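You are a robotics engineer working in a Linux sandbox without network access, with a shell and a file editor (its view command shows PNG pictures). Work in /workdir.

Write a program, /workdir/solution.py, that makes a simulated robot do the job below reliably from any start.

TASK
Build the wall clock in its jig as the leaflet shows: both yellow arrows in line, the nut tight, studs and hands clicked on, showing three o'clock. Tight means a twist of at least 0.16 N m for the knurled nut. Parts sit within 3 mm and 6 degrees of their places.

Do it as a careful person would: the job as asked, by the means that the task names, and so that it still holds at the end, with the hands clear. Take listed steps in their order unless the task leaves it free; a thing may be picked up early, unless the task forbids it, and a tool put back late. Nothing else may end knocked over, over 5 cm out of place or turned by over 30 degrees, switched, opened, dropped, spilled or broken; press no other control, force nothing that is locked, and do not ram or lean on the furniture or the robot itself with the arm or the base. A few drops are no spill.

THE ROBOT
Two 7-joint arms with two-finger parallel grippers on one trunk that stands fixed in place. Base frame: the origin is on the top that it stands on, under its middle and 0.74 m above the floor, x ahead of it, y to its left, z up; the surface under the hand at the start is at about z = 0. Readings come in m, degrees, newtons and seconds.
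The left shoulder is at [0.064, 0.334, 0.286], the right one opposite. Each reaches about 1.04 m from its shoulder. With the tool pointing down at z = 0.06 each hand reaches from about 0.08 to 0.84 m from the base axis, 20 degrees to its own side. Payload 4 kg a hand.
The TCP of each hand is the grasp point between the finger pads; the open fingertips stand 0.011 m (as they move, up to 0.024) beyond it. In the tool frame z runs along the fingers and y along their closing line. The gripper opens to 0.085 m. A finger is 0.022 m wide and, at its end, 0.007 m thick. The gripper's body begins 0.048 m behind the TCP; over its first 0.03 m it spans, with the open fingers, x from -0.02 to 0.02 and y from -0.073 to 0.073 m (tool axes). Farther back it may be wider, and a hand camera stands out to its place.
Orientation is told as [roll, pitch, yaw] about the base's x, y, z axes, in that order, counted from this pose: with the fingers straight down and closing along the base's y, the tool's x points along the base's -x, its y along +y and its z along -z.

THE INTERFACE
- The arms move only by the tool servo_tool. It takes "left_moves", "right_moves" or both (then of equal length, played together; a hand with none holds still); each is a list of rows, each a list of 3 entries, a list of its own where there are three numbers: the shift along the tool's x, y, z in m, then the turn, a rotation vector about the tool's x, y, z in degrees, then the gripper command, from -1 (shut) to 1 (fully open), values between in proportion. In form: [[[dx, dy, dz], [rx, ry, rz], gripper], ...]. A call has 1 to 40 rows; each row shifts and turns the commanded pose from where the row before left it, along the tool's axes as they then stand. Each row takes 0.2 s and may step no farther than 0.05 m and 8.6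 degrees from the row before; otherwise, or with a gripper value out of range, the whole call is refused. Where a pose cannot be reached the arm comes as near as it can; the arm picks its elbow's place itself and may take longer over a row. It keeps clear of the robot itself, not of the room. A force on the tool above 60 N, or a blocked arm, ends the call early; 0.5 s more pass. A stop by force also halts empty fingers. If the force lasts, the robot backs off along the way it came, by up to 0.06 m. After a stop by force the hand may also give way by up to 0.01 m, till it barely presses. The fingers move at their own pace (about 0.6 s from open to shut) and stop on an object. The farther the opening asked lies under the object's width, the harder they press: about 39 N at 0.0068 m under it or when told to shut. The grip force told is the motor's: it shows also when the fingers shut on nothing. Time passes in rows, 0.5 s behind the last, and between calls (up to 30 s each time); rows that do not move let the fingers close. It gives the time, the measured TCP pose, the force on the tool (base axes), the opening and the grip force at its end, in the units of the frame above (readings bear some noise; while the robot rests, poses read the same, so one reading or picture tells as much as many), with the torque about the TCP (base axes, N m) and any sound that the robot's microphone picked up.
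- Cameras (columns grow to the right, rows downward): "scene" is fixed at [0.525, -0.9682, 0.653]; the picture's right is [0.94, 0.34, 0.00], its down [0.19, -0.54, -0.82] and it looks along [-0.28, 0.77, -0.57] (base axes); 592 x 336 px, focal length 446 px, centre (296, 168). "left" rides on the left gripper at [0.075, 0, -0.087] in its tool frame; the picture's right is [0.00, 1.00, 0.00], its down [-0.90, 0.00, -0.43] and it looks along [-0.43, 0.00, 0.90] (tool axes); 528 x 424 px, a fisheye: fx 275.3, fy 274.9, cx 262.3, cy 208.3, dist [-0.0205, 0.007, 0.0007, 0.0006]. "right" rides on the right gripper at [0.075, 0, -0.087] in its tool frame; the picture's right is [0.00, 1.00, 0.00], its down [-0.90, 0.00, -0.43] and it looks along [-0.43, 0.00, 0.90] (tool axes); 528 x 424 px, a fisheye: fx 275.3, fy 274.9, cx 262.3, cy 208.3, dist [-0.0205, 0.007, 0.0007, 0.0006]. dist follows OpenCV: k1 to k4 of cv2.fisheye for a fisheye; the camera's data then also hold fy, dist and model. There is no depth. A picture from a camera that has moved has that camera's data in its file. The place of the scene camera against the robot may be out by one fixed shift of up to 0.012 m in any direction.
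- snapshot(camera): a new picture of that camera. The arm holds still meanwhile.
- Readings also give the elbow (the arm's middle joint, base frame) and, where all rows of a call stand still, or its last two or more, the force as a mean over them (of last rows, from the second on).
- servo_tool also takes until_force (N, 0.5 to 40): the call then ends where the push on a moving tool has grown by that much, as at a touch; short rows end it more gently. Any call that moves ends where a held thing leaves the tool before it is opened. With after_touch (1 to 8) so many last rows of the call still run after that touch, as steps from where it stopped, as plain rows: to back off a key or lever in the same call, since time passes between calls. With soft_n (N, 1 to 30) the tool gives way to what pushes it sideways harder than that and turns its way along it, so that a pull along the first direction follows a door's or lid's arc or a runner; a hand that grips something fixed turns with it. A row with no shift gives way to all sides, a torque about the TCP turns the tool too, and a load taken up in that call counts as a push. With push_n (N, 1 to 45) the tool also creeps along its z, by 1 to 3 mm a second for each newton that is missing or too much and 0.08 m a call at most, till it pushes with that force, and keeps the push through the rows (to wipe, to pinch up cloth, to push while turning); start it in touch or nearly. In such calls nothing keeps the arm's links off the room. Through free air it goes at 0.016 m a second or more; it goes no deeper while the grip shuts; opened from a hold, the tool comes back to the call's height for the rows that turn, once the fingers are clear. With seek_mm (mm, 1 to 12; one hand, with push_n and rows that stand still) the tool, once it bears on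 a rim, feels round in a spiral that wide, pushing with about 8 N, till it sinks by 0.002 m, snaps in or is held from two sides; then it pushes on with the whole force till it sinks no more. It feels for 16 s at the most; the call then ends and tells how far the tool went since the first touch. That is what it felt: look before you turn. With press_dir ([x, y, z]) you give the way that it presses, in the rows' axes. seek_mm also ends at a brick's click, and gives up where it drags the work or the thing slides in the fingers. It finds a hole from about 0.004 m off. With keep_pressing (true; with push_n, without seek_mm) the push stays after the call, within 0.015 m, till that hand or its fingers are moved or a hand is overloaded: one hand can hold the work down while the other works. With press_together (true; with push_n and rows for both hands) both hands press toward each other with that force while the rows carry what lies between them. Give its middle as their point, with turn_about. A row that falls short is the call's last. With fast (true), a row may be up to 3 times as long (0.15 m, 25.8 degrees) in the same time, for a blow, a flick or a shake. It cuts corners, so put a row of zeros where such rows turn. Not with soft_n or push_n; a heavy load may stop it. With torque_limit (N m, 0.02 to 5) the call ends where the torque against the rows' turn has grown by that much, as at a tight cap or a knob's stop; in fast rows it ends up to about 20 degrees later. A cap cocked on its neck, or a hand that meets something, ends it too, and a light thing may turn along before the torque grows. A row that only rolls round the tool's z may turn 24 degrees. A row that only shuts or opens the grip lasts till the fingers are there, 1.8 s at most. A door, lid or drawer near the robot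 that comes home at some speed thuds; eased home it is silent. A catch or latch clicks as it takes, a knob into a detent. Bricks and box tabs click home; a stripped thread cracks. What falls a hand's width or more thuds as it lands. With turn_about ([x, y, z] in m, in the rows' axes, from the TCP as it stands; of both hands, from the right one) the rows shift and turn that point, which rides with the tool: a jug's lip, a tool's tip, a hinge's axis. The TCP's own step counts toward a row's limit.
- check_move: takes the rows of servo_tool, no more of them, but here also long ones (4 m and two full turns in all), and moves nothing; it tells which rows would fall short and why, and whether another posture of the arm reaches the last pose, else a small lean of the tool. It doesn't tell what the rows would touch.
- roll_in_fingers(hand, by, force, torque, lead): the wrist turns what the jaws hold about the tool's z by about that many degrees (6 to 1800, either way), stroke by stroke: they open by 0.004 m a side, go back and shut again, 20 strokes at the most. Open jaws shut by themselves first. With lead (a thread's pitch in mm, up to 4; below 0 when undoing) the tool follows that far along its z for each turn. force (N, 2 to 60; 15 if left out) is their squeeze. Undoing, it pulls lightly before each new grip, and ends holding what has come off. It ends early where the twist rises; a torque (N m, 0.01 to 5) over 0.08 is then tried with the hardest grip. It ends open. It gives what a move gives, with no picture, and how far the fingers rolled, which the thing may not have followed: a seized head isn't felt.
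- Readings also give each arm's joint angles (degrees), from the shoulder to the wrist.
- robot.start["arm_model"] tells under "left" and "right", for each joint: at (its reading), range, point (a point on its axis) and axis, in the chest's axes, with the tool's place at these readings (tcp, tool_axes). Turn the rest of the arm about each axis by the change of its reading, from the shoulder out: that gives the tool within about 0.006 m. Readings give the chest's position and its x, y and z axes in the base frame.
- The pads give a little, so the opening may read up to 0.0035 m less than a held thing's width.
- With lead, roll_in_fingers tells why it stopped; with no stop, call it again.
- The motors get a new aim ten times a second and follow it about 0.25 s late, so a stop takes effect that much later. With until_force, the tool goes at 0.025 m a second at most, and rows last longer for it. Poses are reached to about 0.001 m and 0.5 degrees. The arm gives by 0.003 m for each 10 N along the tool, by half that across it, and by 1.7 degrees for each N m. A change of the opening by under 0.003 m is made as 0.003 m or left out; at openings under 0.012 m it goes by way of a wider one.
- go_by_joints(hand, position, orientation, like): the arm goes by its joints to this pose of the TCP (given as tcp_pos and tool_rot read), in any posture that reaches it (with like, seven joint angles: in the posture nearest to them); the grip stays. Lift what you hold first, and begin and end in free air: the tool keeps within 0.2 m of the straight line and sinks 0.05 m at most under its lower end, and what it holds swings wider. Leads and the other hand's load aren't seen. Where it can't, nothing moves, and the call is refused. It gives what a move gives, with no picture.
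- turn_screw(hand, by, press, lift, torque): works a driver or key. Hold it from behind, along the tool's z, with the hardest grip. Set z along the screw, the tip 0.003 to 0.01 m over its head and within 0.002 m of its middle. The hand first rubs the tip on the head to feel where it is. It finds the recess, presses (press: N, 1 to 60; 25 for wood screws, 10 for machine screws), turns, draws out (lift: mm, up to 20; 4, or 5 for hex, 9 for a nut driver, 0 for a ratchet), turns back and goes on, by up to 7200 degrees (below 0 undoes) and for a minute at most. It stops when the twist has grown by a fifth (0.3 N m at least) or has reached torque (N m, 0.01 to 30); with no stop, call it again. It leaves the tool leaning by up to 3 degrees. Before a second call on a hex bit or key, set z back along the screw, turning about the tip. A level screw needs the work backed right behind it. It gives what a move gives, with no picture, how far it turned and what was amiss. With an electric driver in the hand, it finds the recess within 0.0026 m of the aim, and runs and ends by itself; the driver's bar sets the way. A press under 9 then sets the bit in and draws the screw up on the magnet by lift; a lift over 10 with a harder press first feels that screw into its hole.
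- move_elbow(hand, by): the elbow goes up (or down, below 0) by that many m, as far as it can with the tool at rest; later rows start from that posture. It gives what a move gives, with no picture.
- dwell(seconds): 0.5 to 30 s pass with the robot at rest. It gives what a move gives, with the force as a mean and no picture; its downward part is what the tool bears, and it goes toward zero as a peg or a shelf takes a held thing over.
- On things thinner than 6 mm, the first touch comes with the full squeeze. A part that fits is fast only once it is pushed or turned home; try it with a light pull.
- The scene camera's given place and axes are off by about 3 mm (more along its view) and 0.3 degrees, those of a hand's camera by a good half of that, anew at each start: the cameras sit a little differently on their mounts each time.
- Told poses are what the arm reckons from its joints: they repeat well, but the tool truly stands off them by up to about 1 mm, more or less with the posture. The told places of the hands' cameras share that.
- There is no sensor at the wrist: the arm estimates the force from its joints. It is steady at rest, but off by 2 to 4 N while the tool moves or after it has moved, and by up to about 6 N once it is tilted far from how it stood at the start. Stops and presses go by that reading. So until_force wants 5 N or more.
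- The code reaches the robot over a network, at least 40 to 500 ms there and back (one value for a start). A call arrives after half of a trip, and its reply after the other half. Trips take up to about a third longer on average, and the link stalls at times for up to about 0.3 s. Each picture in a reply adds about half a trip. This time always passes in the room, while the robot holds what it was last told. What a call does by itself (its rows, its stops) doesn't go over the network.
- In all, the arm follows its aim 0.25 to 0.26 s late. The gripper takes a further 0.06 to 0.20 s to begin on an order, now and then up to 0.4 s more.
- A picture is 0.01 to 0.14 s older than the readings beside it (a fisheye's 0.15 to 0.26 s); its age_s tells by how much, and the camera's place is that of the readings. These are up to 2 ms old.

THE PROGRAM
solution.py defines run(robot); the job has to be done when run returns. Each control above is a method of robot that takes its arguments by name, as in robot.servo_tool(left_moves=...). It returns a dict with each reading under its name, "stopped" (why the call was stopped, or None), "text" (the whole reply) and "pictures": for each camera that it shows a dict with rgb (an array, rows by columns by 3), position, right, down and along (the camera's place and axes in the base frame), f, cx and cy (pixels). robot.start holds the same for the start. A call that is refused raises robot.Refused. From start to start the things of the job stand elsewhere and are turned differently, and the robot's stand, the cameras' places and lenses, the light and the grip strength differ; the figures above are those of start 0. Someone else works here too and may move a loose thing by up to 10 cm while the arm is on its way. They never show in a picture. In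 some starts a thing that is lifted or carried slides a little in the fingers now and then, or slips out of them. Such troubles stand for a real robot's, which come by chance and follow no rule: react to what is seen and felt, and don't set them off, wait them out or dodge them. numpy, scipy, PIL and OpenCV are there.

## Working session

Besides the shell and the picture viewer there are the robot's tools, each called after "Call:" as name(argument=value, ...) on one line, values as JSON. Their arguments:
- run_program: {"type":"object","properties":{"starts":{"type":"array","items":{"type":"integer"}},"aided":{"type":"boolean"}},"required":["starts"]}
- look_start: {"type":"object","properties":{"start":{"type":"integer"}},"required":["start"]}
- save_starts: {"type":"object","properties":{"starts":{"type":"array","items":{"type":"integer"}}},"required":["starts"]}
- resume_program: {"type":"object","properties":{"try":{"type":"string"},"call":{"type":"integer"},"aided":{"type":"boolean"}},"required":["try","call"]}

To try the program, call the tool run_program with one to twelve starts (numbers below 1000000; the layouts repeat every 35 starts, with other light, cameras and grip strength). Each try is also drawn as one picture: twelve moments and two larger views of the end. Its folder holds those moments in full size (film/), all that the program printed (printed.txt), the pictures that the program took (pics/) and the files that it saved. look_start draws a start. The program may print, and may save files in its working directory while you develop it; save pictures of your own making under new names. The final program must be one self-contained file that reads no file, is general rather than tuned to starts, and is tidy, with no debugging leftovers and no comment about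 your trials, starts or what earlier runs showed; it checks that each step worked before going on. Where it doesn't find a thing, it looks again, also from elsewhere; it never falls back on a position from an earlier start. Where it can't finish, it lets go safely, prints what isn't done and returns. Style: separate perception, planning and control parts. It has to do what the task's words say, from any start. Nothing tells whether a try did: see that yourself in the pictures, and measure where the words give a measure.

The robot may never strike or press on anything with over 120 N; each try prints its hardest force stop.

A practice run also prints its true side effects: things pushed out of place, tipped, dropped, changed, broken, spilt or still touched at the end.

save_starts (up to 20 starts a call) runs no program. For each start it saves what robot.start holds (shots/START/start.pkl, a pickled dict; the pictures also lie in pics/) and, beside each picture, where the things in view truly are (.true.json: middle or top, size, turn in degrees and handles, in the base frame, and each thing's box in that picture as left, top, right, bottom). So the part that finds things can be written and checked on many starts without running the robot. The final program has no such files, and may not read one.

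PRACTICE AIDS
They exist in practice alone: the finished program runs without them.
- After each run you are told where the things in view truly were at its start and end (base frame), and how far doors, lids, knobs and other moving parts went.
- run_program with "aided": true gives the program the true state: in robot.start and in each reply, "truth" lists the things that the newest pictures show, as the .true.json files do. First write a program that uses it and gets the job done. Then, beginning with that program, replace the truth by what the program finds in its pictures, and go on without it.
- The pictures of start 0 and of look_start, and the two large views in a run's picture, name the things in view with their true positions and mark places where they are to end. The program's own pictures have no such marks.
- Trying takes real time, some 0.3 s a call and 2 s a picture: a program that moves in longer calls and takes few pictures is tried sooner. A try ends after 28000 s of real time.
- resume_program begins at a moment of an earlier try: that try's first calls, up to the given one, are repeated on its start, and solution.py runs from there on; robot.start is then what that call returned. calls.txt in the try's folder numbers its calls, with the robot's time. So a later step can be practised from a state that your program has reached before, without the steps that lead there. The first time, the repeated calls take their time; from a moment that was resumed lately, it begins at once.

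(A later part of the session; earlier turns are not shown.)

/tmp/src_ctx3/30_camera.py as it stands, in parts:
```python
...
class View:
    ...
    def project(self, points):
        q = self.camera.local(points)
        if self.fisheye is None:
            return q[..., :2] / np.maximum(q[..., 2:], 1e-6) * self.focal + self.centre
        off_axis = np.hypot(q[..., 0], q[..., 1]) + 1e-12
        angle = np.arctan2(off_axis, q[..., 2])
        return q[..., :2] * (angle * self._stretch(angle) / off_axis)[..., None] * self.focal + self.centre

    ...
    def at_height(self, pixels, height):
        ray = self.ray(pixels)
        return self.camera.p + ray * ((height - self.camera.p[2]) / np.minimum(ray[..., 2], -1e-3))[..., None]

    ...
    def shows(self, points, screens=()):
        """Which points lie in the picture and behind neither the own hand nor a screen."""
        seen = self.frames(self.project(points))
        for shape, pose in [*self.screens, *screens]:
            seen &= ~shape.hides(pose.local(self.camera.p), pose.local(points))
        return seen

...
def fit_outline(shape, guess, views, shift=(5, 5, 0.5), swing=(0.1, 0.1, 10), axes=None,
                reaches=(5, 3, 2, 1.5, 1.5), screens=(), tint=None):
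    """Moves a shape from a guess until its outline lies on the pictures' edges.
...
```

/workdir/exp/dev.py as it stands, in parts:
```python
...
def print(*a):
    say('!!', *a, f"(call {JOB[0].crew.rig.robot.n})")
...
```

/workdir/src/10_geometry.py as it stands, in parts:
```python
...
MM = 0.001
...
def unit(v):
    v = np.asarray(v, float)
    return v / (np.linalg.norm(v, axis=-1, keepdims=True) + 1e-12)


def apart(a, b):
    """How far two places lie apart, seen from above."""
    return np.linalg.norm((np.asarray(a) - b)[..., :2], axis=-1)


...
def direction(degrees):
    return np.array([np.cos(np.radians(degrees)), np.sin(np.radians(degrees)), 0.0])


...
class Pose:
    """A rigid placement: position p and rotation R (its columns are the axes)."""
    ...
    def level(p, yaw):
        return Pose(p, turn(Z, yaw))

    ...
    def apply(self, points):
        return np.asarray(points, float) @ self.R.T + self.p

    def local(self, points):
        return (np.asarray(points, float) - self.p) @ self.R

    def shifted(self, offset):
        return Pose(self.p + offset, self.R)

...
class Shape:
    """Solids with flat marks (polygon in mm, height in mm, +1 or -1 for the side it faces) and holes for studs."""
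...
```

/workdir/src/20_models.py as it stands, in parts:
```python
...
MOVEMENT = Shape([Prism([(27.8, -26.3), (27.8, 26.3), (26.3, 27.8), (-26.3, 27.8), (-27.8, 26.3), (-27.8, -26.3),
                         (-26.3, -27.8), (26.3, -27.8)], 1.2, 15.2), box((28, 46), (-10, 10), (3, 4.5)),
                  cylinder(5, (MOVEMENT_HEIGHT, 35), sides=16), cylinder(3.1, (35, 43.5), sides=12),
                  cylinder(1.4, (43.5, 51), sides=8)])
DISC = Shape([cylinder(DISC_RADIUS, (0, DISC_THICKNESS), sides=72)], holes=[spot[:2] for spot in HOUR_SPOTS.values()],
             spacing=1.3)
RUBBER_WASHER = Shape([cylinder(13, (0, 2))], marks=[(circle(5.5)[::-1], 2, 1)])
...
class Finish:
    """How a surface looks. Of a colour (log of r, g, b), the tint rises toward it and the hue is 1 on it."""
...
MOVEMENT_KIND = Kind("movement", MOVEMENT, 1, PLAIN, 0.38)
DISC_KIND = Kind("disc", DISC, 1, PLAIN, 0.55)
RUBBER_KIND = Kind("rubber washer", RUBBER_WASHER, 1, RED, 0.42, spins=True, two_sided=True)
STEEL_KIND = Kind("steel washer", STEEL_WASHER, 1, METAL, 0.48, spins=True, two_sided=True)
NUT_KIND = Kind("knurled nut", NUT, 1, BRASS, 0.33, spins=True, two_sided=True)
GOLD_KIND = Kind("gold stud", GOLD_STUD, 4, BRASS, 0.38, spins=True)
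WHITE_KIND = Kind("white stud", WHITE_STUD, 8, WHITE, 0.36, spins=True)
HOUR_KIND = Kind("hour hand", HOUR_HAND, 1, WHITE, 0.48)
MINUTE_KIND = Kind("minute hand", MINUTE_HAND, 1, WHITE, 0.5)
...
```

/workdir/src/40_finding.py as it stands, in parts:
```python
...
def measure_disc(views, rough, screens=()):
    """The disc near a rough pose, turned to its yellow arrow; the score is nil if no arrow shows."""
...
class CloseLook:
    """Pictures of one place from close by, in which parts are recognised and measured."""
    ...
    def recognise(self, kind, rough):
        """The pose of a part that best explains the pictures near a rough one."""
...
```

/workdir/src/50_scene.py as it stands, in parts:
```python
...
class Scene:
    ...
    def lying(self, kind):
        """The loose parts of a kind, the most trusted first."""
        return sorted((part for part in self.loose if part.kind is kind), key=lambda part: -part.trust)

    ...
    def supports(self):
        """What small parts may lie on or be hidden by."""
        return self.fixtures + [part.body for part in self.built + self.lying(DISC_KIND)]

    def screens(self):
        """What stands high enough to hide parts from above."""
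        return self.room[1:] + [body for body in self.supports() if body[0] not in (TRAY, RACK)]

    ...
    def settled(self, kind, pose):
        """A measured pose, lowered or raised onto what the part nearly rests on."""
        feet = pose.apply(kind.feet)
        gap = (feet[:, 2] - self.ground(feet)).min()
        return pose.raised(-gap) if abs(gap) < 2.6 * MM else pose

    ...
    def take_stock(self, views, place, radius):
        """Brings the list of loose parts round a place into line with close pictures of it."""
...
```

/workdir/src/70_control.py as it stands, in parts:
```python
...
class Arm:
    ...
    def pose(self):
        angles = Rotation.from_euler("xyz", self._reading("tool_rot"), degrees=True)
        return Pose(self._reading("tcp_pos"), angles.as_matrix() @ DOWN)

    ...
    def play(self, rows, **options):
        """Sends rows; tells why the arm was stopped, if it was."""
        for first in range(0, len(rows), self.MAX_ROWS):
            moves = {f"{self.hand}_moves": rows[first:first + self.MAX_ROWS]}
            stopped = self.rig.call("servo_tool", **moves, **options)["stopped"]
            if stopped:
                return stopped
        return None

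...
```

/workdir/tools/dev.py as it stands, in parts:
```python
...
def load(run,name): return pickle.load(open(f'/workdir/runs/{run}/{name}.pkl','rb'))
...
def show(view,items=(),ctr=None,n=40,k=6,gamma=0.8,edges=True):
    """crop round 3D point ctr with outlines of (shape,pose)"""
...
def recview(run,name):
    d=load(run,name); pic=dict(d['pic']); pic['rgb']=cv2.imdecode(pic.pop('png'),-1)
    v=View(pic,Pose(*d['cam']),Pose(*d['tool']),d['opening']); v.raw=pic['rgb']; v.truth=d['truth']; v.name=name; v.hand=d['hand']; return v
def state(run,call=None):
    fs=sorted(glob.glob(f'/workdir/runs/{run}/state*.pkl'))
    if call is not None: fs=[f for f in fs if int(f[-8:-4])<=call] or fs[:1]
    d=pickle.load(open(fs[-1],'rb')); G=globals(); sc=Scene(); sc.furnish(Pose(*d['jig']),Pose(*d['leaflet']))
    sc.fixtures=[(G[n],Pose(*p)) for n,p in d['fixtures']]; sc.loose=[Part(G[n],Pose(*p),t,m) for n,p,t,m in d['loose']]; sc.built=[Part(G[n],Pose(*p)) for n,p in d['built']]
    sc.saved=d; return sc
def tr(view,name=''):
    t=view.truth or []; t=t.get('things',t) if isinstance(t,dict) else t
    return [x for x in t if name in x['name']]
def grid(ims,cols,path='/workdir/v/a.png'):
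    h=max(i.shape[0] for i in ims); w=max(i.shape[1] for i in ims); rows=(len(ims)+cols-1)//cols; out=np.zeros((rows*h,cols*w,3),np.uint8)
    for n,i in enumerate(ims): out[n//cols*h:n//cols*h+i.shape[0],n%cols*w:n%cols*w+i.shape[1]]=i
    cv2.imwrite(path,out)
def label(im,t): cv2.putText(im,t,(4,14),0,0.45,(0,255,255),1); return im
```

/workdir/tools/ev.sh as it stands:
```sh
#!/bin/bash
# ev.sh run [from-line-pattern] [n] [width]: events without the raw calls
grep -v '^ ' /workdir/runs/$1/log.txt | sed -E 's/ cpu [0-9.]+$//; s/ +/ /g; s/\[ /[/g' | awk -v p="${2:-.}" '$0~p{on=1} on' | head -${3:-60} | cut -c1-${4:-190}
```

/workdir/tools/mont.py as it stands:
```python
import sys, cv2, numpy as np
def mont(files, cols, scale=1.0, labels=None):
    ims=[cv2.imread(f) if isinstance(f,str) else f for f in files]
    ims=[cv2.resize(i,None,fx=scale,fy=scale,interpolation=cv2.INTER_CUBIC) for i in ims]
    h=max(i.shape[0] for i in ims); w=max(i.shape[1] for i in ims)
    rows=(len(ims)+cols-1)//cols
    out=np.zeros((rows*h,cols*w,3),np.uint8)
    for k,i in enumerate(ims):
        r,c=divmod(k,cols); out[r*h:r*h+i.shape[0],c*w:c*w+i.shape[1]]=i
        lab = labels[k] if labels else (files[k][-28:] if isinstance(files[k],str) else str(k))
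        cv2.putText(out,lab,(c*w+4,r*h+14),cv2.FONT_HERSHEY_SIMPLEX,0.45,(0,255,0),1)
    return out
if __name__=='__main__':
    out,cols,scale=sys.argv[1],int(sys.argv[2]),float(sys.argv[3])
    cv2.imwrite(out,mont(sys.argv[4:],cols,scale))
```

View /workdir/v/a.png

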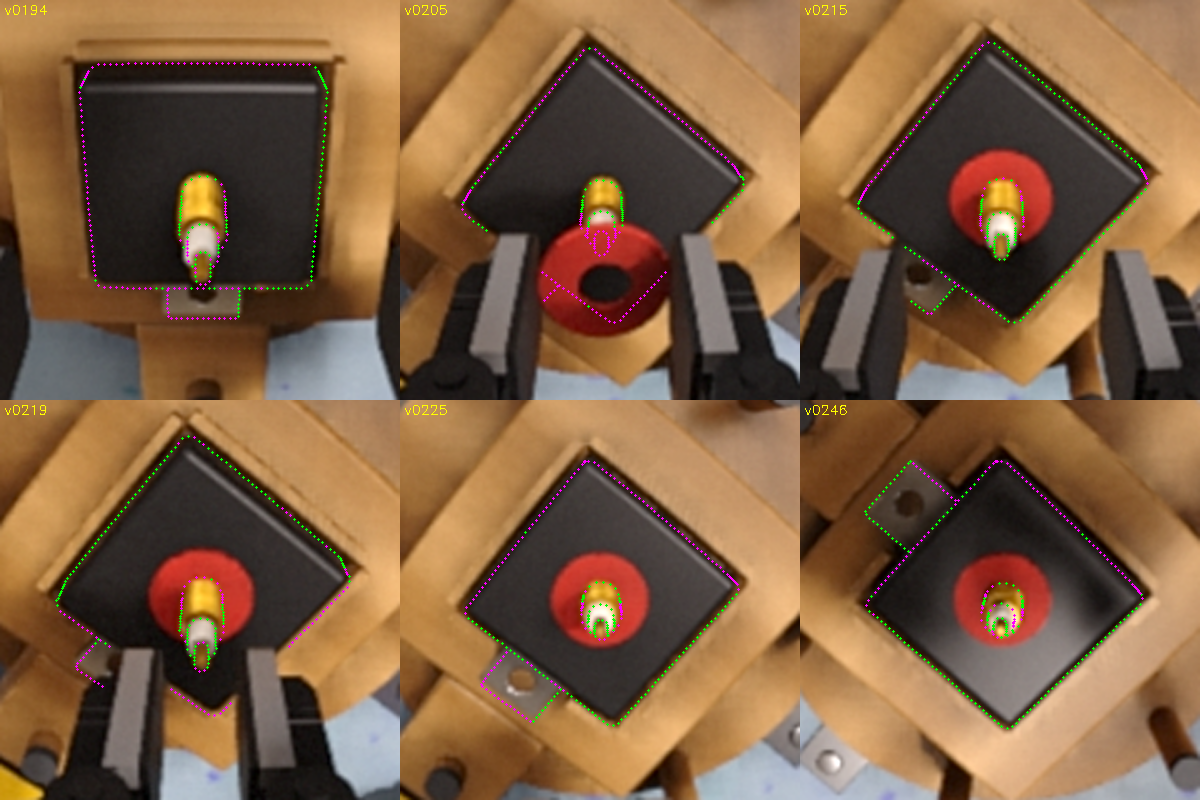

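```bash
cd /workdir; cat > /tmp/a.py <<'E'
exec(open('/workdir/tools/dev.py').read())
SHAFT=Shape(MOVEMENT.solids[2:],spacing=0.7)
for r in ('023_start0','023_start7','023_start2'):
  L=open(f'runs/{r}/log.txt').read().split('\n'); names=[l.split()[2] for l in L if l.startswith('> refit') and 'movement@' in l][:7]
  sc=state(r,250)
  for n in names:
    v=recview(r,n); t=tr(v,'movement')[0]; yaw=t['yaw']+90; c=np.array(t['centre'])-direction(yaw)*0.0087
    out=[]
    for off in ((0,0),(2,0),(-2,2),(0,-3)):
        g=sc.jig@Pose([off[0]*MM,off[1]*MM,0.04])
        scr=[(RUBBER_WASHER,Pose(np.array(x['centre'])-Z*MM)) for x in tr(v,'rubber')]
        f=max((fit_outline(SHAFT,g,[v],(3,3,0.05),(0.05,0.05,0.05),screens=scr,reaches=(re,0.6*re,3,2,1.5,1.5)) for re in (4,9)),key=lambda f:f.score)
        out.append(f'{np.round(sc.jig.local(f.pose.p)[:2]*1000,1)} {f.score:.2f}')
    print(r[4:],n,'true',np.round(sc.jig.local(c)[:2]*1000,1),*out)
r='023_start0'; sc=state(r,222); v=recview(r,'v0231'); d=sc.lying(DISC_KIND)[0]; f=measure_disc([v],d.pose); print(f.score,f.pose.p,d.pose.p,d.pose.yaw)
r='023_start2'; sc2=state(r,420); L=open(f'runs/{r}/log.txt').read().split('\n'); print('\n'.join(l for l in L if l.startswith('> disc'))[:1500])
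grid([show(v,[(DISC,d.pose)],k=1.5)],1)
E
python3 /tmp/a.py
```

```text
start0 v0205 true [-0.5  0.1] [-0.4  0.1] 0.85 [-0.4  0.1] 0.85 [-0.4  0.1] 0.85 [-0.4  0.1] 0.83
start0 v0215 true [-0.5  0.1] [ 0.  -0.1] 0.71 [ 0.1 -0.1] 0.71 [0.  2.5] 0.35 [ 0.  -0.1] 0.71
start0 v0219 true [-0.5  0.1] [-0.3 -0.2] 0.71 [-0.1 -0.1] 0.72 [-2.3  1.6] 0.33 [-0.3 -0.3] 0.71
start0 v0225 true [-0.5  0.1] [-0.3 -0.4] 0.61 [ 2.9 -0.1] 0.41 [0.3 2.2] 0.38 [-0.3 -0.5] 0.61
start0 v0246 true [-0.5  0.1] [-0.1 -0.4] 0.66 [-0.1 -0.5] 0.66 [-2.5  3.1] 0.26 [-0.1 -0.6] 0.66
start0 v0267 true [-0.5  0.1] [-0.2 -0.3] 0.47 [ 0.1 -0.2] 0.50 [-3.1  2.8] 0.30 [ 1.6 -3.8] 0.49
start0 v0289 true [-0.5  0.1] [-0.  -0.3] 0.45 [ 1.6 -0.7] 0.44 [-3.2  2.8] 0.28 [ 1.8 -3.8] 0.47
start7 v0260 true [-0.4 -0.6] [-0.8 -0.1] 0.67 [-0.3 -0.3] 0.64 [-0.8 -0.1] 0.67 [-0.7 -0.2] 0.67
start2 v0243 true [0.1 0.9] [0.1 0.1] 0.80 [0.1 0.1] 0.80 [0.1 0.2] 0.80 [0.1 0.1] 0.80
start2 v0249 true [0.1 0.9] [0.1 0.3] 0.76 [0.1 0.3] 0.77 [0.  0.3] 0.77 [ 0.7 -0.3] 0.67
start2 v0252 true [0.1 0.9] [0.  0.6] 0.62 [0.1 0.6] 0.62 [-0.   0.6] 0.63 [ 0.3 -2. ] 0.39
start2 v0292 true [0.1 0.9] [-0.9  0.3] 0.80 [-0.5  1.2] 0.60 [-0.9  0.4] 0.81 [-1.   0.2] 0.81
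0.0 [0.21428702 0.06620042 0.04951886] [0.21488545 0.06612832 0.04931629] 71.13783060137753
> disc seen [ 59.8 216.3  50.5] yaw 25.6 tilt 0.2 guess [ 60.5 215.7  50.2] cpu 0.0
> disc seen [ 59.4 216.7 104.9] yaw 25.6 tilt 0.6 guess [ 59.7 216.9 105.2] cpu 0.0
> disc seen [ -0.2   1.  103.6] yaw 26.2 tilt 1.1 guess [  0.1   0.8 102.5] cpu 0.0
> disc seen [-2.2  1.  74.3] yaw 25.9 tilt 0.0 guess [-2.1  1.2 75.2] cpu 0.0
> disc seen [-0.2  1.6 56.5] yaw 26.0 tilt 1.4 guess [-0.6  1.2 56.1] cpu 0.0
> disc seen [-1.6  1.  56.6] yaw 25.2 tilt 0.7 guess [-1.3  0.9 56. ] cpu 0.0
> disc seen [ -1.7   1.4 103.9] yaw 25.1 tilt 0.8 guess [ -1.9   2.  104.2] cpu 0.0
> disc seen [ -0.5   0.3 104.9] yaw -0.8 tilt 0.1 guess [ -1.    0.3 105.3] cpu 0.0
> disc seen [-1.2  0.8 74. ] yaw -0.1 tilt 0.2 guess [-0.9  0.8 74.1] cpu 0.0
> disc seen [-1.3  0.2 52.8] yaw 0.0 tilt 0.7 guess [-1.  -0.1 52.5] cpu 0.0
```

View /workdir/v/a.png

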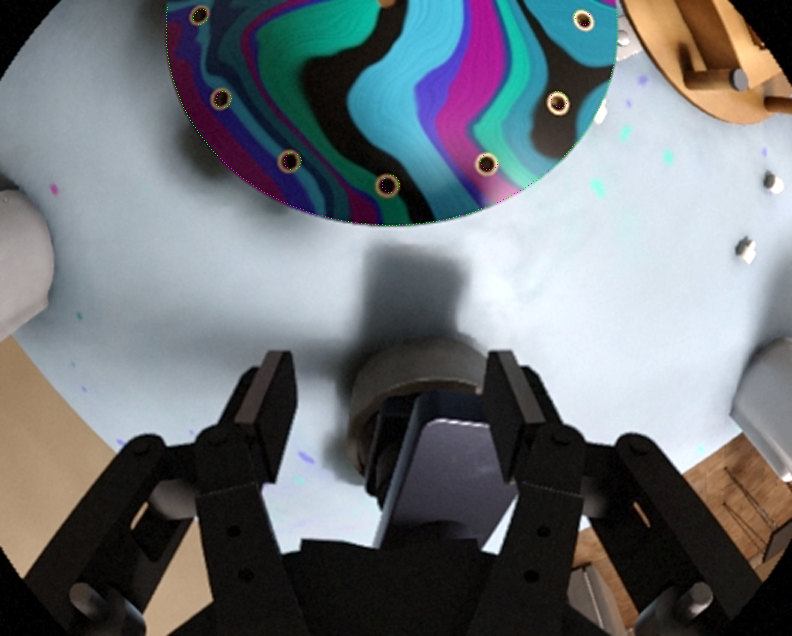

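```bash
cd /workdir; tools/ev.sh 023_start2 '> inventory' 200 170 | grep -v -E '^> (disc seen|search .* missing 0)' | awk '/refit/{c++; if(c>4&&c<11)next} 1' | head -75
```

```text
> inventory movement:1 minute hand:1 hour hand:1 knurled nut:1 rubber washer:1 steel washer:1 gold stud:4 white stud:10 disc:1 fixtures 4
> move gold stud@[77.4 28.8 11.8] tilt 28 yaw 74.7 tr 0.46 -> rest 0 left cost 2.2 slant 28 spare 6.0 w 17.6
> confirm v0161 True gold stud@[78.5 30.2 11.8] tilt 28 yaw 79.3 tr 0.46
> stock ['v0173', 'v0176'] at [155.1 85.1 6.7]: gold stud@[113.2 116.5 6.5] tilt 0 yaw -79.1 tr 0.63; gold stud@[158. 84.7 7.1] tilt 53 yaw -68.5 tr 0.53
> move white stud@[-111.9 26.2 6. ] tilt 90 yaw -54.7 tr 0.53 -> rest None left cost 0.4 slant 90 spare 6.0 w 11.8
> confirm v0180 True white stud@[-111.5 25.8 6. ] tilt 90 yaw -54.7 tr 0.53
> stock ['v0192', 'v0195'] at [-169.6 -14.6 5.3]: white stud@[-117.9 -41. 6. ] tilt 90 yaw 174.8 tr 0.59; white stud@[-188.5 -74.3 6. ] tilt 90 yaw -67.9 tr 0.63; white s
== movement t=386 call 195
> move movement@[-228.4 80.8 -1.2] tilt 0 yaw 172.8 tr 0.60 -> movement left cost 1.7 slant 0 spare 6.0 w 55.6
> confirm v0199 True movement@[-228.4 80.6 -1.3] tilt 0 yaw 172.7 tr 0.60
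!! Setback: the left arm didn't get through: stopped (left hand): the held thing left the tool; the commanded pose is now the measured one. (call 204)
== movement t=413 call 205
> stock ['v0208', 'v0211'] at [-236.8 82.1 13.5]: movement@[-234.2 82.8 -1.2] tilt 0 yaw 172.9 tr 0.63
> move movement@[-234.2 82.8 -1.2] tilt 0 yaw 172.9 tr 0.63 -> movement left cost 2.9 slant 0 spare 6.0 w 55.6
> confirm v0215 True movement@[-234.2 82.5 -1.3] tilt 0 yaw 172.6 tr 0.63
> load v0222 movement score 0.63 shift [-1.3 0. 0.4] turn [0. 0.9 0.1]
> onseat v0232 movement score 0.61 off [-1. -0. 1.3] yaw -0.5
== rubber washer t=464 call 232
> move rubber washer@[-100.2 -144.9 18.1] tilt 0 yaw -122.2 tr 0.69 -> rubber washer left cost 0.6 slant 0 spare 6.0 w 26.0
> confirm v0236 True rubber washer@[-99.3 -144.9 18.1] tilt 0 yaw -30.3 tr 0.69
> load v0243 rubber washer score 0.72 shift [-0.7 -0.1 0.1] turn [0.1 2. -0.2]
> refit v0243 True movement@[-1.2 0.8 40.1] tilt 0 yaw -0.3 tr 1.00
> refit v0249 True movement@[-1. 0.9 39.9] tilt 0 yaw -0.2 tr 1.00
> onseat v0249 rubber washer score 0.69 off [0.4 0.2 1.9] yaw -0.2
== disc t=492 call 249
> refit v0252 True movement@[-2.2 1.5 43.5] tilt 0 yaw -0.7 tr 1.00
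!! Setback: the disc doesn't sit right yet. (call 279)
== disc t=546 call 281
> refit v0292 True movement@[-0.9 0.4 40.1] tilt 0 yaw -0.4 tr 1.00
== steel washer t=606 call 319
> move steel washer@[-100.2 -196.9 18.2] tilt 0 yaw -123.5 tr 0.75 -> steel washer left cost 1.0 slant 0 spare 6.0 w 22.8
> confirm v0324 True steel washer@[-99.3 -197.2 18.1] tilt 0 yaw -104.2 tr 0.75
> load v0331 steel washer score 0.57 shift [-1.2 0. 0. ] turn [-0.1 0.2 0. ]
> onseat v0337 steel washer score 0.76 off [0.1 0.1 0.1] yaw -0.0
== knurled nut t=635 call 337
> move knurled nut@[-70.2 -238.4 8.7] tilt 24 yaw -123.9 tr 0.46 -> knurled nut right cost 1.7 slant 0 spare 6.0 w 23.2
> confirm v0343 True knurled nut@[-69.9 -238.3 8.7] tilt 24 yaw -125.5 tr 0.46
> load v0350 knurled nut score 0.09 shift [-1.2 -0.1 -0. ] turn [-0. -0.5 -0. ]
> refit v0375 True disc@[-1.1 -0.8 52.6] tilt 0 yaw -0.9 tr 1.00
> refit v0379 True disc@[-0.5 -0.2 52.4] tilt 0 yaw -1.9 tr 1.00
> refit v0383 True disc@[-0.9 0. 52.4] tilt 0 yaw -1.7 tr 1.00
> refit v0387 True disc@[-0.5 -0.2 52.5] tilt 0 yaw 0.2 tr 1.00
> onseat v0390 knurled nut score 0.49 off [0.2 -0.1 1.4] yaw 0.1
== stud at 12 t=889 call 390
> move gold stud@[113.2 116.5 6.5] tilt 0 yaw -79.1 tr 0.63 -> stud at 12 right cost 0.9 slant 0 spare 6.0 w 17.6
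> confirm v0394 True gold stud@[113.1 115.9 6.5] tilt 0 yaw -77.6 tr 0.63
> load v0401 gold stud score 0.38 shift [-0.2 -0. 0.1] turn [-0. 0.1 0.1]
> refit v0401 True disc@[-1.1 -0.7 52. ] tilt 0 yaw 0.7 tr 1.00
== stud at 3 t=915 call 405
> move gold stud@[53.9 -320.8 7.1] tilt 10 yaw 79.0 tr 0.56 -> stud at 3 right cost 1.0 slant 0 spare 6.0 w 17.6
> confirm v0409 True gold stud@[53.9 -321.1 7. ] tilt 10 yaw 78.0 tr 0.56
!! Setback: the right arm didn't get through: stopped in row 7 (right hand): the held thing left the tool; the commanded pose is now the measured one. (call 414)
== stud at 3 t=930 call 415
> stock ['v0418', 'v0421'] at [20.8 -175. 18.4]: minute hand@[-24.2 -187.8 20.4] tilt 14 yaw -89.0 tr 0.70; white stud@[13.8 -227.5 6.7] tilt 11 yaw 41.2 tr 0.38; gold st
> move gold stud@[45.5 -169.1 18.6] tilt 47 yaw -173.4 tr 0.70 -> rest 0 right cost 1.2 slant 35 spare 6.0 w 17.6
> confirm v0425 True gold stud@[45.6 -168.8 18.6] tilt 47 yaw -170.7 tr 0.70
== stud at 3 t=962 call 434
> stock ['v0439', 'v0442'] at [-168.7 -127.9 8.3]: white stud@[-188.5 -74.3 6. ] tilt 90 yaw -67.9 tr 0.63; gold stud@[-169.2 -127.4 6.6] tilt 0 yaw 177.7 tr 0.59
> move gold stud@[-169.2 -127.4 6.6] tilt 0 yaw 177.7 tr 0.59 -> stud at 3 left cost 0.8 slant 0 spare 6.0 w 17.6
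> confirm v0446 True gold stud@[-168.9 -127.5 6.6] tilt 0 yaw 175.2 tr 0.59
> load v0453 gold stud score 0.08 shift [0.1 0. 0.1] turn [0. 0.3 -0. ]
> refit v0453 True disc@[0.7 0.4 51.8] tilt 0 yaw 0.7 tr 1.00
== stud at 6 t=1003 call 457
> move gold stud@[158. 84.7 7.1] tilt 53 yaw -68.5 tr 0.53 -> rest 0 left cost 3.1 slant 40 spare 6.0 w 17.6
> confirm v0461 True gold stud@[157.6 85. 7.1] tilt 53 yaw -71.1 tr 0.53
!! Setback: the left arm didn't get through: stopped (left hand): the held thing left the tool; the commanded pose is now the measured one. (call 466)
== stud at 6 t=1032 call 467
> stock ['v0470', 'v0473'] at [156.3 120.4 6.1]: gold stud@[169.2 106.5 10.6] tilt 168 yaw -75.9 tr 0.79
> move gold stud@[169.2 106.5 10.6] tilt 168 yaw -75.9 tr 0.79 -> rest None left cost 2.2 slant 174 spare 6.0 w 17.6
> confirm v0477 True gold stud@[169.1 106.6 10.6] tilt 168 yaw -79.3 tr 0.79
!! Setback: the fingers missed the gold stud. (call 482)
== stud at 6 t=1066 call 483
> stock ['v0486', 'v0489'] at [169.2 106.4 9.4]: gold stud@[170. 101.2 11.1] tilt 165 yaw 85.8 tr 0.44
> search gold stud missing 1 spared 0
> stock ['v0495', 'v0498'] at [115.8 4.9 71.7]: white stud@[125. -50.6 6.1] tilt 90 yaw 40.7 tr 0.55
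```

```bash
cd /workdir; cat >> tools/dev.py <<'E'
TN={'clock movement':MOVEMENT_KIND,'rubber washer':RUBBER_KIND,'steel washer':STEEL_KIND,'knurled nut':NUT_KIND,'gold hour stud':GOLD_KIND,'white hour stud':WHITE_KIND,'hour hand':HOUR_KIND,'minute hand':MINUTE_KIND}
def stocks(run):
    import re; out=[]
    for l in open(f'/workdir/runs/{run}/log.txt'):
        m=re.match(r"> stock (\[.*?\]) at \[(.*?)\]",l)
        if m: out.append((eval(m[1]),np.array(m[2].split(),float)*MM))
    return out
E
cat > /tmp/a.py <<'E'
exec(open('/workdir/tools/dev.py').read())
ims=[]
for r in ('023_start2','023_start0','023_start9','023_start7'):
    sc0=state(r,0); done=[]
    for names,pl in stocks(r):
        if int(names[0][1:])>490: continue
        vs=[recview(r,n) for n in names]; pl=sc0.jig.apply(pl)
        for t in tr(vs[0],'gold')+tr(vs[0],'nut'):
            c=np.array(t['centre'])
            if apart(c,pl)>0.05 or any(apart(c,d)<0.002 for d in done): continue
            done.append(c); sc=state(r,0); sc.loose=sc.lying(DISC_KIND); sc.take_stock(vs,pl,0.05)
            ps=[p for p in sc.loose if apart(p.middle,c)<0.012]
            print(r[4:],names[0],t['name'],'tilt',t['tilt'],'z',t['foot_top_z'],[(p.kind.name,round(p.pose.tilt),np.round((p.middle-c)*1000,1).tolist(),round(p.trust,2)) for p in ps])
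            for v in vs: ims.append(label(show(v,[(p.kind.shape,p.pose,yellowness) for p in ps],c,n=24,k=3),f"{r[9:]} {v.name} {t['tilt']}"))
grid(ims[:40],8)
E
OMP_NUM_THREADS=1 python3 /tmp/a.py; sed -n '/#200 /,/#205 /p;/#410 /,/#415 /p;/#462 /,/#467 /p;/#478 /,/#482 /p' runs/023_start2/log.txt | grep -v TEXT | sed -E "s/ q=\[[^]]*\]//g; s/ +/ /g; s/servo_tool //" | cut -c1-130
```

```text
start2 v0046 knurled nut tilt 0 z [0.008, 0.015] [('knurled nut', 21, [-0.3, -0.7, 3.4], 0.42)]
start2 v0046 minute hand tilt 11 z [0.008, 0.028] [('minute hand', 10, [-0.1, -0.6, 0.3], 0.72)]
start2 v0073 gold hour stud tilt 0 z [0.0, 0.016] [('gold stud', 0, [-0.4, -0.4, -0.2], 0.54)]
start2 v0112 gold hour stud tilt 0 z [0.0, 0.016] [('gold stud', 0, [-0.7, -0.3, -0.2], 0.63)]
start2 v0118 gold hour stud tilt 0 z [0.006, 0.022] [('gold stud', 0, [-0.2, -0.1, -1.1], 0.67)]
start2 v0418 gold hour stud tilt 44 z [0.005, 0.033] [('gold stud', 46, [-0.6, -0.1, 0.2], 0.7)]
start2 v0439 gold hour stud tilt 0 z [0.0, 0.016] [('gold stud', 90, [0.5, -0.6, 0.9], 0.56)]
start2 v0470 gold hour stud tilt 180 z [0.0, 0.016] [('gold stud', 169, [0.3, 0.0, 1.2], 0.78)]
start2 v0486 gold hour stud tilt 180 z [0.0, 0.016] [('gold stud', 164, [1.1, -0.8, 1.8], 0.44)]
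start0 v0045 minute hand tilt 11 z [0.008, 0.029] [('minute hand', 10, [0.1, -0.8, 0.3], 0.82)]
start0 v0095 gold hour stud tilt 0 z [0.0, 0.016] [('gold stud', 70, [1.7, -2.8, 0.7], 0.6)]
start0 v0101 gold hour stud tilt 0 z [0.0, 0.016] [('gold stud', 0, [0.9, -0.0, -0.2], 0.69)]
start0 v0109 gold hour stud tilt 0 z [0.0, 0.016] [('gold stud', 0, [0.3, -0.1, -0.2], 0.48)]
start0 v0115 gold hour stud tilt 0 z [0.0, 0.016] [('gold stud', 9, [0.3, -0.2, -0.0], 0.55)]
start9 v0053 minute hand tilt 0 z [0.008, 0.015] [('minute hand', 0, [0.7, -0.2, -0.5], 0.76)]
start9 v0065 knurled nut tilt 0 z [0.008, 0.015] [('knurled nut', 0, [0.1, -0.2, -0.5], 0.57)]
start9 v0077 gold hour stud tilt 0 z [0.0, 0.016] [('gold stud', 0, [0.0, -0.3, -0.2], 0.74)]
start9 v0083 gold hour stud tilt 0 z [0.0, 0.016] [('gold stud', 0, [0.5, 0.3, -0.2], 0.69)]
start9 v0089 gold hour stud tilt 0 z [0.0, 0.016] [('gold stud', 120, [-2.0, -1.8, 3.5], 0.58)]
start7 v0046 minute hand tilt 0 z [0.018, 0.025] [('minute hand', 0, [0.2, 0.7, -0.5], 0.78)]
start7 v0052 knurled nut tilt 33 z [0.007, 0.028] [('knurled nut', 36, [-0.4, 0.9, 0.6], 0.56)]
start7 v0064 gold hour stud tilt 0 z [0.0, 0.016] [('gold stud', 0, [-0.1, 0.3, -0.2], 0.63)]
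start7 v0070 gold hour stud tilt 0 z [0.0, 0.016] [('gold stud', 149, [-1.0, 0.4, 6.4], 0.68)]
start7 v0104 gold hour stud tilt 0 z [0.0, 0.016] [('gold stud', 90, [-1.2, -0.6, 0.9], 0.52)]
 #200 {} t=407.0 l n=1 p=[ 69.3 -198.1 39.4] r=[0.1, 0.1, -52.6] F=[0.8, -1.5, -0.1] w=0.0679 
 #201 {'until_force': 8.0} t=408.6 l n=5 p=[ 70.2 -197.5 26. ] r=[0.1, 0.1, -52.1] F=[0.5, -0.1, 1.3] w=0.0679 
 #202 {} t=409.9 l n=1 p=[ 70.3 -197.6 26.4] r=[0.1, 0.1, -52.1] F=[0.2, -0.2, 1.9] w=0.056 
 #203 {} t=411.0 l n=2 p=[ 70.1 -197.2 77.1] r=[0.1, 0.1, -52.1] F=[0.9, -1.1, 0.7] w=0.056 
 #204 go_by_joints {} t=411.9 l n=0 p=[ 69.9 -197.3 76.8] r=[0.1, 0.1, -52.1] F=[0.8, -0.8, 1.1] w=0.038 stopped (left hand): the 
!! Setback: the left arm didn't get through: stopped (left hand): the held thing left the tool; the commanded pose is now the meas
 #205 {} t=413.0 l n=2 p=[ 70. -197.6 107. ] r=[0.0, 0.0, -52.1] F=[0.0, -2.3, 0.1] w=0.038 
 #410 {} t=923.3 r n=1 p=[ 549.6 -277.4 44.4] r=[0.0, 9.7, 123.0] F=[-0.1, 0.0, -1.0] w=0.0296 
 #411 {'until_force': 8.0} t=924.8 r n=4 p=[ 549.8 -278.9 32.6] r=[-0.1, 10.4, 123.0] F=[1.6, -0.8, -0.4] w=0.0296 
 #412 {} t=926.1 r n=1 p=[ 550.2 -279.3 32.6] r=[-0.1, 10.4, 122.5] F=[0.8, 0.8, -0.1] w=0.018 
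 #413 {} t=927.4 r n=2 p=[ 550.5 -279. 83. ] r=[-0.1, 10.4, 122.5] F=[1.2, 0.0, -0.1] w=0.018 
 #414 {} t=929.4 r n=10 p=[ 425.4 -201.3 109. ] r=[0.8, 4.5, 136.3] F=[1.5, 0.0, 0.5] w=0.0 stopped in row 7 (right hand): the hel
!! Setback: the right arm didn't get through: stopped in row 7 (right hand): the held thing left the tool; the commanded pose is n
 #415 {} t=930.5 r n=2 p=[ 425.3 -201.3 139.1] r=[0.8, 4.4, 136.3] F=[1.0, 1.6, 0.1] w=0.0 
 #462 {} t=1021.8 l n=1 p=[346.3 68. 41.7] r=[-12.1, -12.2, 165.4] F=[-0.7, -0.4, 1.9] w=0.0293 
 #463 {'until_force': 8.0} t=1023.3 l n=4 p=[344.4 70.9 30.5] r=[-12.1, -11.7, 165.4] F=[-0.4, -0.2, 1.2] w=0.0293 
 #464 {} t=1024.6 l n=1 p=[344.5 71. 30.6] r=[-12.1, -11.7, 165.4] F=[-0.4, -0.2, 0.2] w=0.018 
 #465 {} t=1025.7 l n=2 p=[344.6 70.8 81.1] r=[-12.1, -11.6, 165.4] F=[0.1, -2.4, -0.7] w=0.018 
 #466 go_by_joints {} t=1030.5 l n=0 p=[313. 95.9 66.6] r=[-7.4, 13.4, -130.8] F=[1.2, -0.8, 1.2] w=0.0 stopped (left hand): the h
!! Setback: the left arm didn't get through: stopped (left hand): the held thing left the tool; the commanded pose is now the meas
 #467 {} t=1031.6 l n=2 p=[312.9 96. 97.3] r=[-7.2, 13.3, -130.9] F=[-0.7, -0.9, 0.6] w=0.0 
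 #478 {} t=1058.6 l n=1 p=[327.7 101.2 40.3] r=[-10.4, 0.0, 86.2] F=[0.5, -1.7, 1.1] w=0.0299 
 #479 {'until_force': 8.0} t=1060.1 l n=4 p=[329.9 100.5 29.2] r=[-9.9, 0.0, 86.2] F=[1.2, -0.7, 0.8] w=0.0299 
 #480 {} t=1061.4 l n=1 p=[330.5 100.5 31.9] r=[-10.2, 0.1, 86.2] F=[0.5, -0.2, 10.4] w=0.0119 
 #481 {} t=1062.9 l n=1 p=[330.1 100.8 31.9] r=[-9.9, -0.1, 86.2] F=[0.6, 0.2, 1.9] w=0.0293 
 #482 {} t=1064.4 l n=3 p=[326.3 101.4 73.8] r=[-9.9, -0.1, 86.2] F=[-0.8, -0.4, -0.5] w=0.0293 
```

View /workdir/v/a.png

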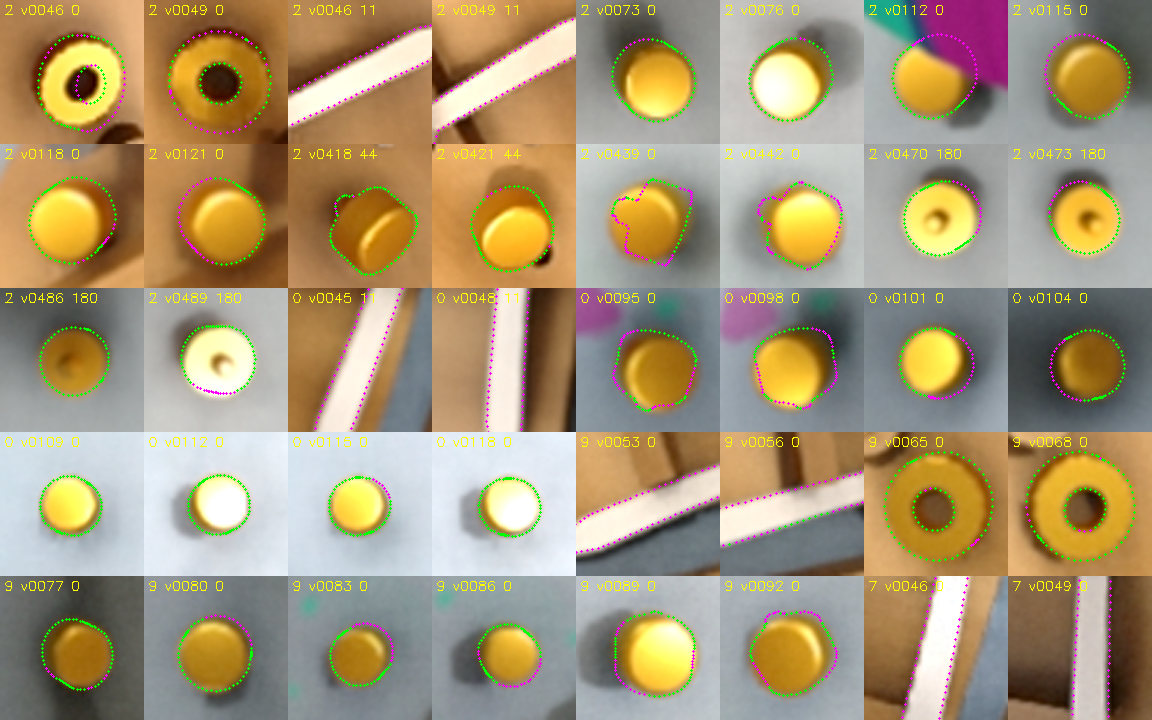

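```bash
cd /workdir; cat > tools/cases.py <<'E'
exec(open('/workdir/tools/dev.py').read())
import os
def cases(runs,names,per=3):
    """(run, view names, truth, other truths) for close pairs that show a part"""
    out=[]
    for r in runs:
        fn=f'/tmp/cases_{r}.pkl'
        if not os.path.exists(fn):
            cs=[]; sc=state(r,0)
            for ns,pl in stocks(r):
                ds=[load(r,n) for n in ns]; pl=sc.jig.apply(pl); T=ds[0]['truth'] or []; T=T.get('things',T) if isinstance(T,dict) else T
                cs+=[(r,ns,t) for t in T if t['name'] in TN and apart(np.array(t['centre']),pl)<0.055 and t['centre'][2]<0.05]
            pickle.dump(cs,open(fn,'wb'))
        seen={}
        for c in pickle.load(open(fn,'rb')):
            k=(c[2]['name'],tuple(c[2]['centre']))
            if TN[c[2]['name']].name in names and seen.setdefault(k,0)<per: seen[k]+=1; out.append(c)
    return out
def evaluate(cs,verbose=True):
    bad=0; errs=[]; scs=[]
    for r,ns,t in cs:
        kind=TN[t['name']]; sc=state(r,0); vs=[recview(r,n) for n in ns]; c=np.array(t['centre'])
        if not all(v.shows(c[None]+unit(v.camera.p-c)*0.016,sc.screens())[0] for v in vs): continue
        look=CloseLook(vs,sc.supports()); m=vs[0].at_height(vs[0].project(c),0.012)+[0.001,-0.001,0]
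        rough=Pose.level(np.zeros(3),0 if kind.spins else t['yaw']+90); rough=rough.shifted(m-rough.apply(kind.middle))
        f=look.recognise(kind,rough); p=sc.settled(kind,f.pose); e=(p.apply(kind.middle)-c)*1000
        dt=abs(p.tilt-t['tilt']); dt=min(dt,abs(180-p.tilt-t['tilt'])) if kind.two_sided else dt
        wrong=dt>8 or np.abs(e[:2]).max()>2 or abs(e[2])>2; bad+=wrong; errs.append(e); scs.append(f.score)
        if wrong and verbose: print('  ',r,ns[0],kind.name,'true',t['tilt'],t['foot_top_z'],'got %.0f'%p.tilt,np.round(e,1),'%.2f'%f.score)
    print('cases',len(errs),'bad',bad,'median err',np.round(np.median(np.abs(errs),0),2),'scores',np.round(np.percentile(scs,[0,10,50]),2),flush=True)
R23=['023_start2','023_start0','023_start9','023_start7']
E
cat > /tmp/a.py <<'E'
exec(open('/workdir/tools/cases.py').read())
cs=cases(R23,['gold stud','knurled nut'],4); print(len(cs))
if sys.argv[1]=='a':
    print('base'); evaluate(cs,False)
    for k in (GOLD_KIND,NUT_KIND): k.finish=Finish(None,is_brass)
    print('no tint'); evaluate(cs,False)
else:
    for k in (GOLD_KIND,NUT_KIND): k.finish=Finish(None,is_brass); k.shape.creases=True
    print('no tint, creases'); evaluate(cs)
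E
python3 -c "
exec(open('/workdir/tools/cases.py').read()); cases(R23,[])"; export OMP_NUM_THREADS=1; (python3 /tmp/a.py a > /tmp/o1.txt 2>&1 & python3 /tmp/a.py b > /tmp/o2.txt 2>&1; wait); cat /tmp/o1.txt /tmp/o2.txt
```

```text
26
base
cases 26 bad 14 median err [0.45 0.37 0.68] scores [0.37 0.46 0.62]
no tint
cases 26 bad 13 median err [0.43 0.48 0.3 ] scores [0.46 0.52 0.64]
26
no tint, creases
   023_start2 v0112 gold stud true 0 [0.0, 0.016] got 26 [-0.3  1.7 -0.2] 0.70
   023_start2 v0439 gold stud true 0 [0.0, 0.016] got 17 [-1.4  1.7 -0. ] 0.67
   023_start2 v0486 gold stud true 180 [0.0, 0.016] got 166 [0.6 0.1 1.7] 0.45
   023_start2 v0811 gold stud true 45 [-0.007, 0.02] got 180 [-2.   0.4  0.8] 0.67
   023_start2 v0827 gold stud true 45 [-0.007, 0.02] got 180 [-2.2  0.2  0.8] 0.60
   023_start2 v0846 gold stud true 43 [-0.006, 0.02] got 180 [ 1.5 -0.7  0.8] 0.72
   023_start0 v0109 gold stud true 0 [0.0, 0.016] got 10 [ 0.1 -0.7 -0. ] 0.55
   023_start9 v0089 gold stud true 0 [0.0, 0.016] got 10 [ 1.  0. -0.] 0.66
cases 26 bad 8 median err [0.51 0.39 0.25] scores [0.45 0.56 0.67]
```

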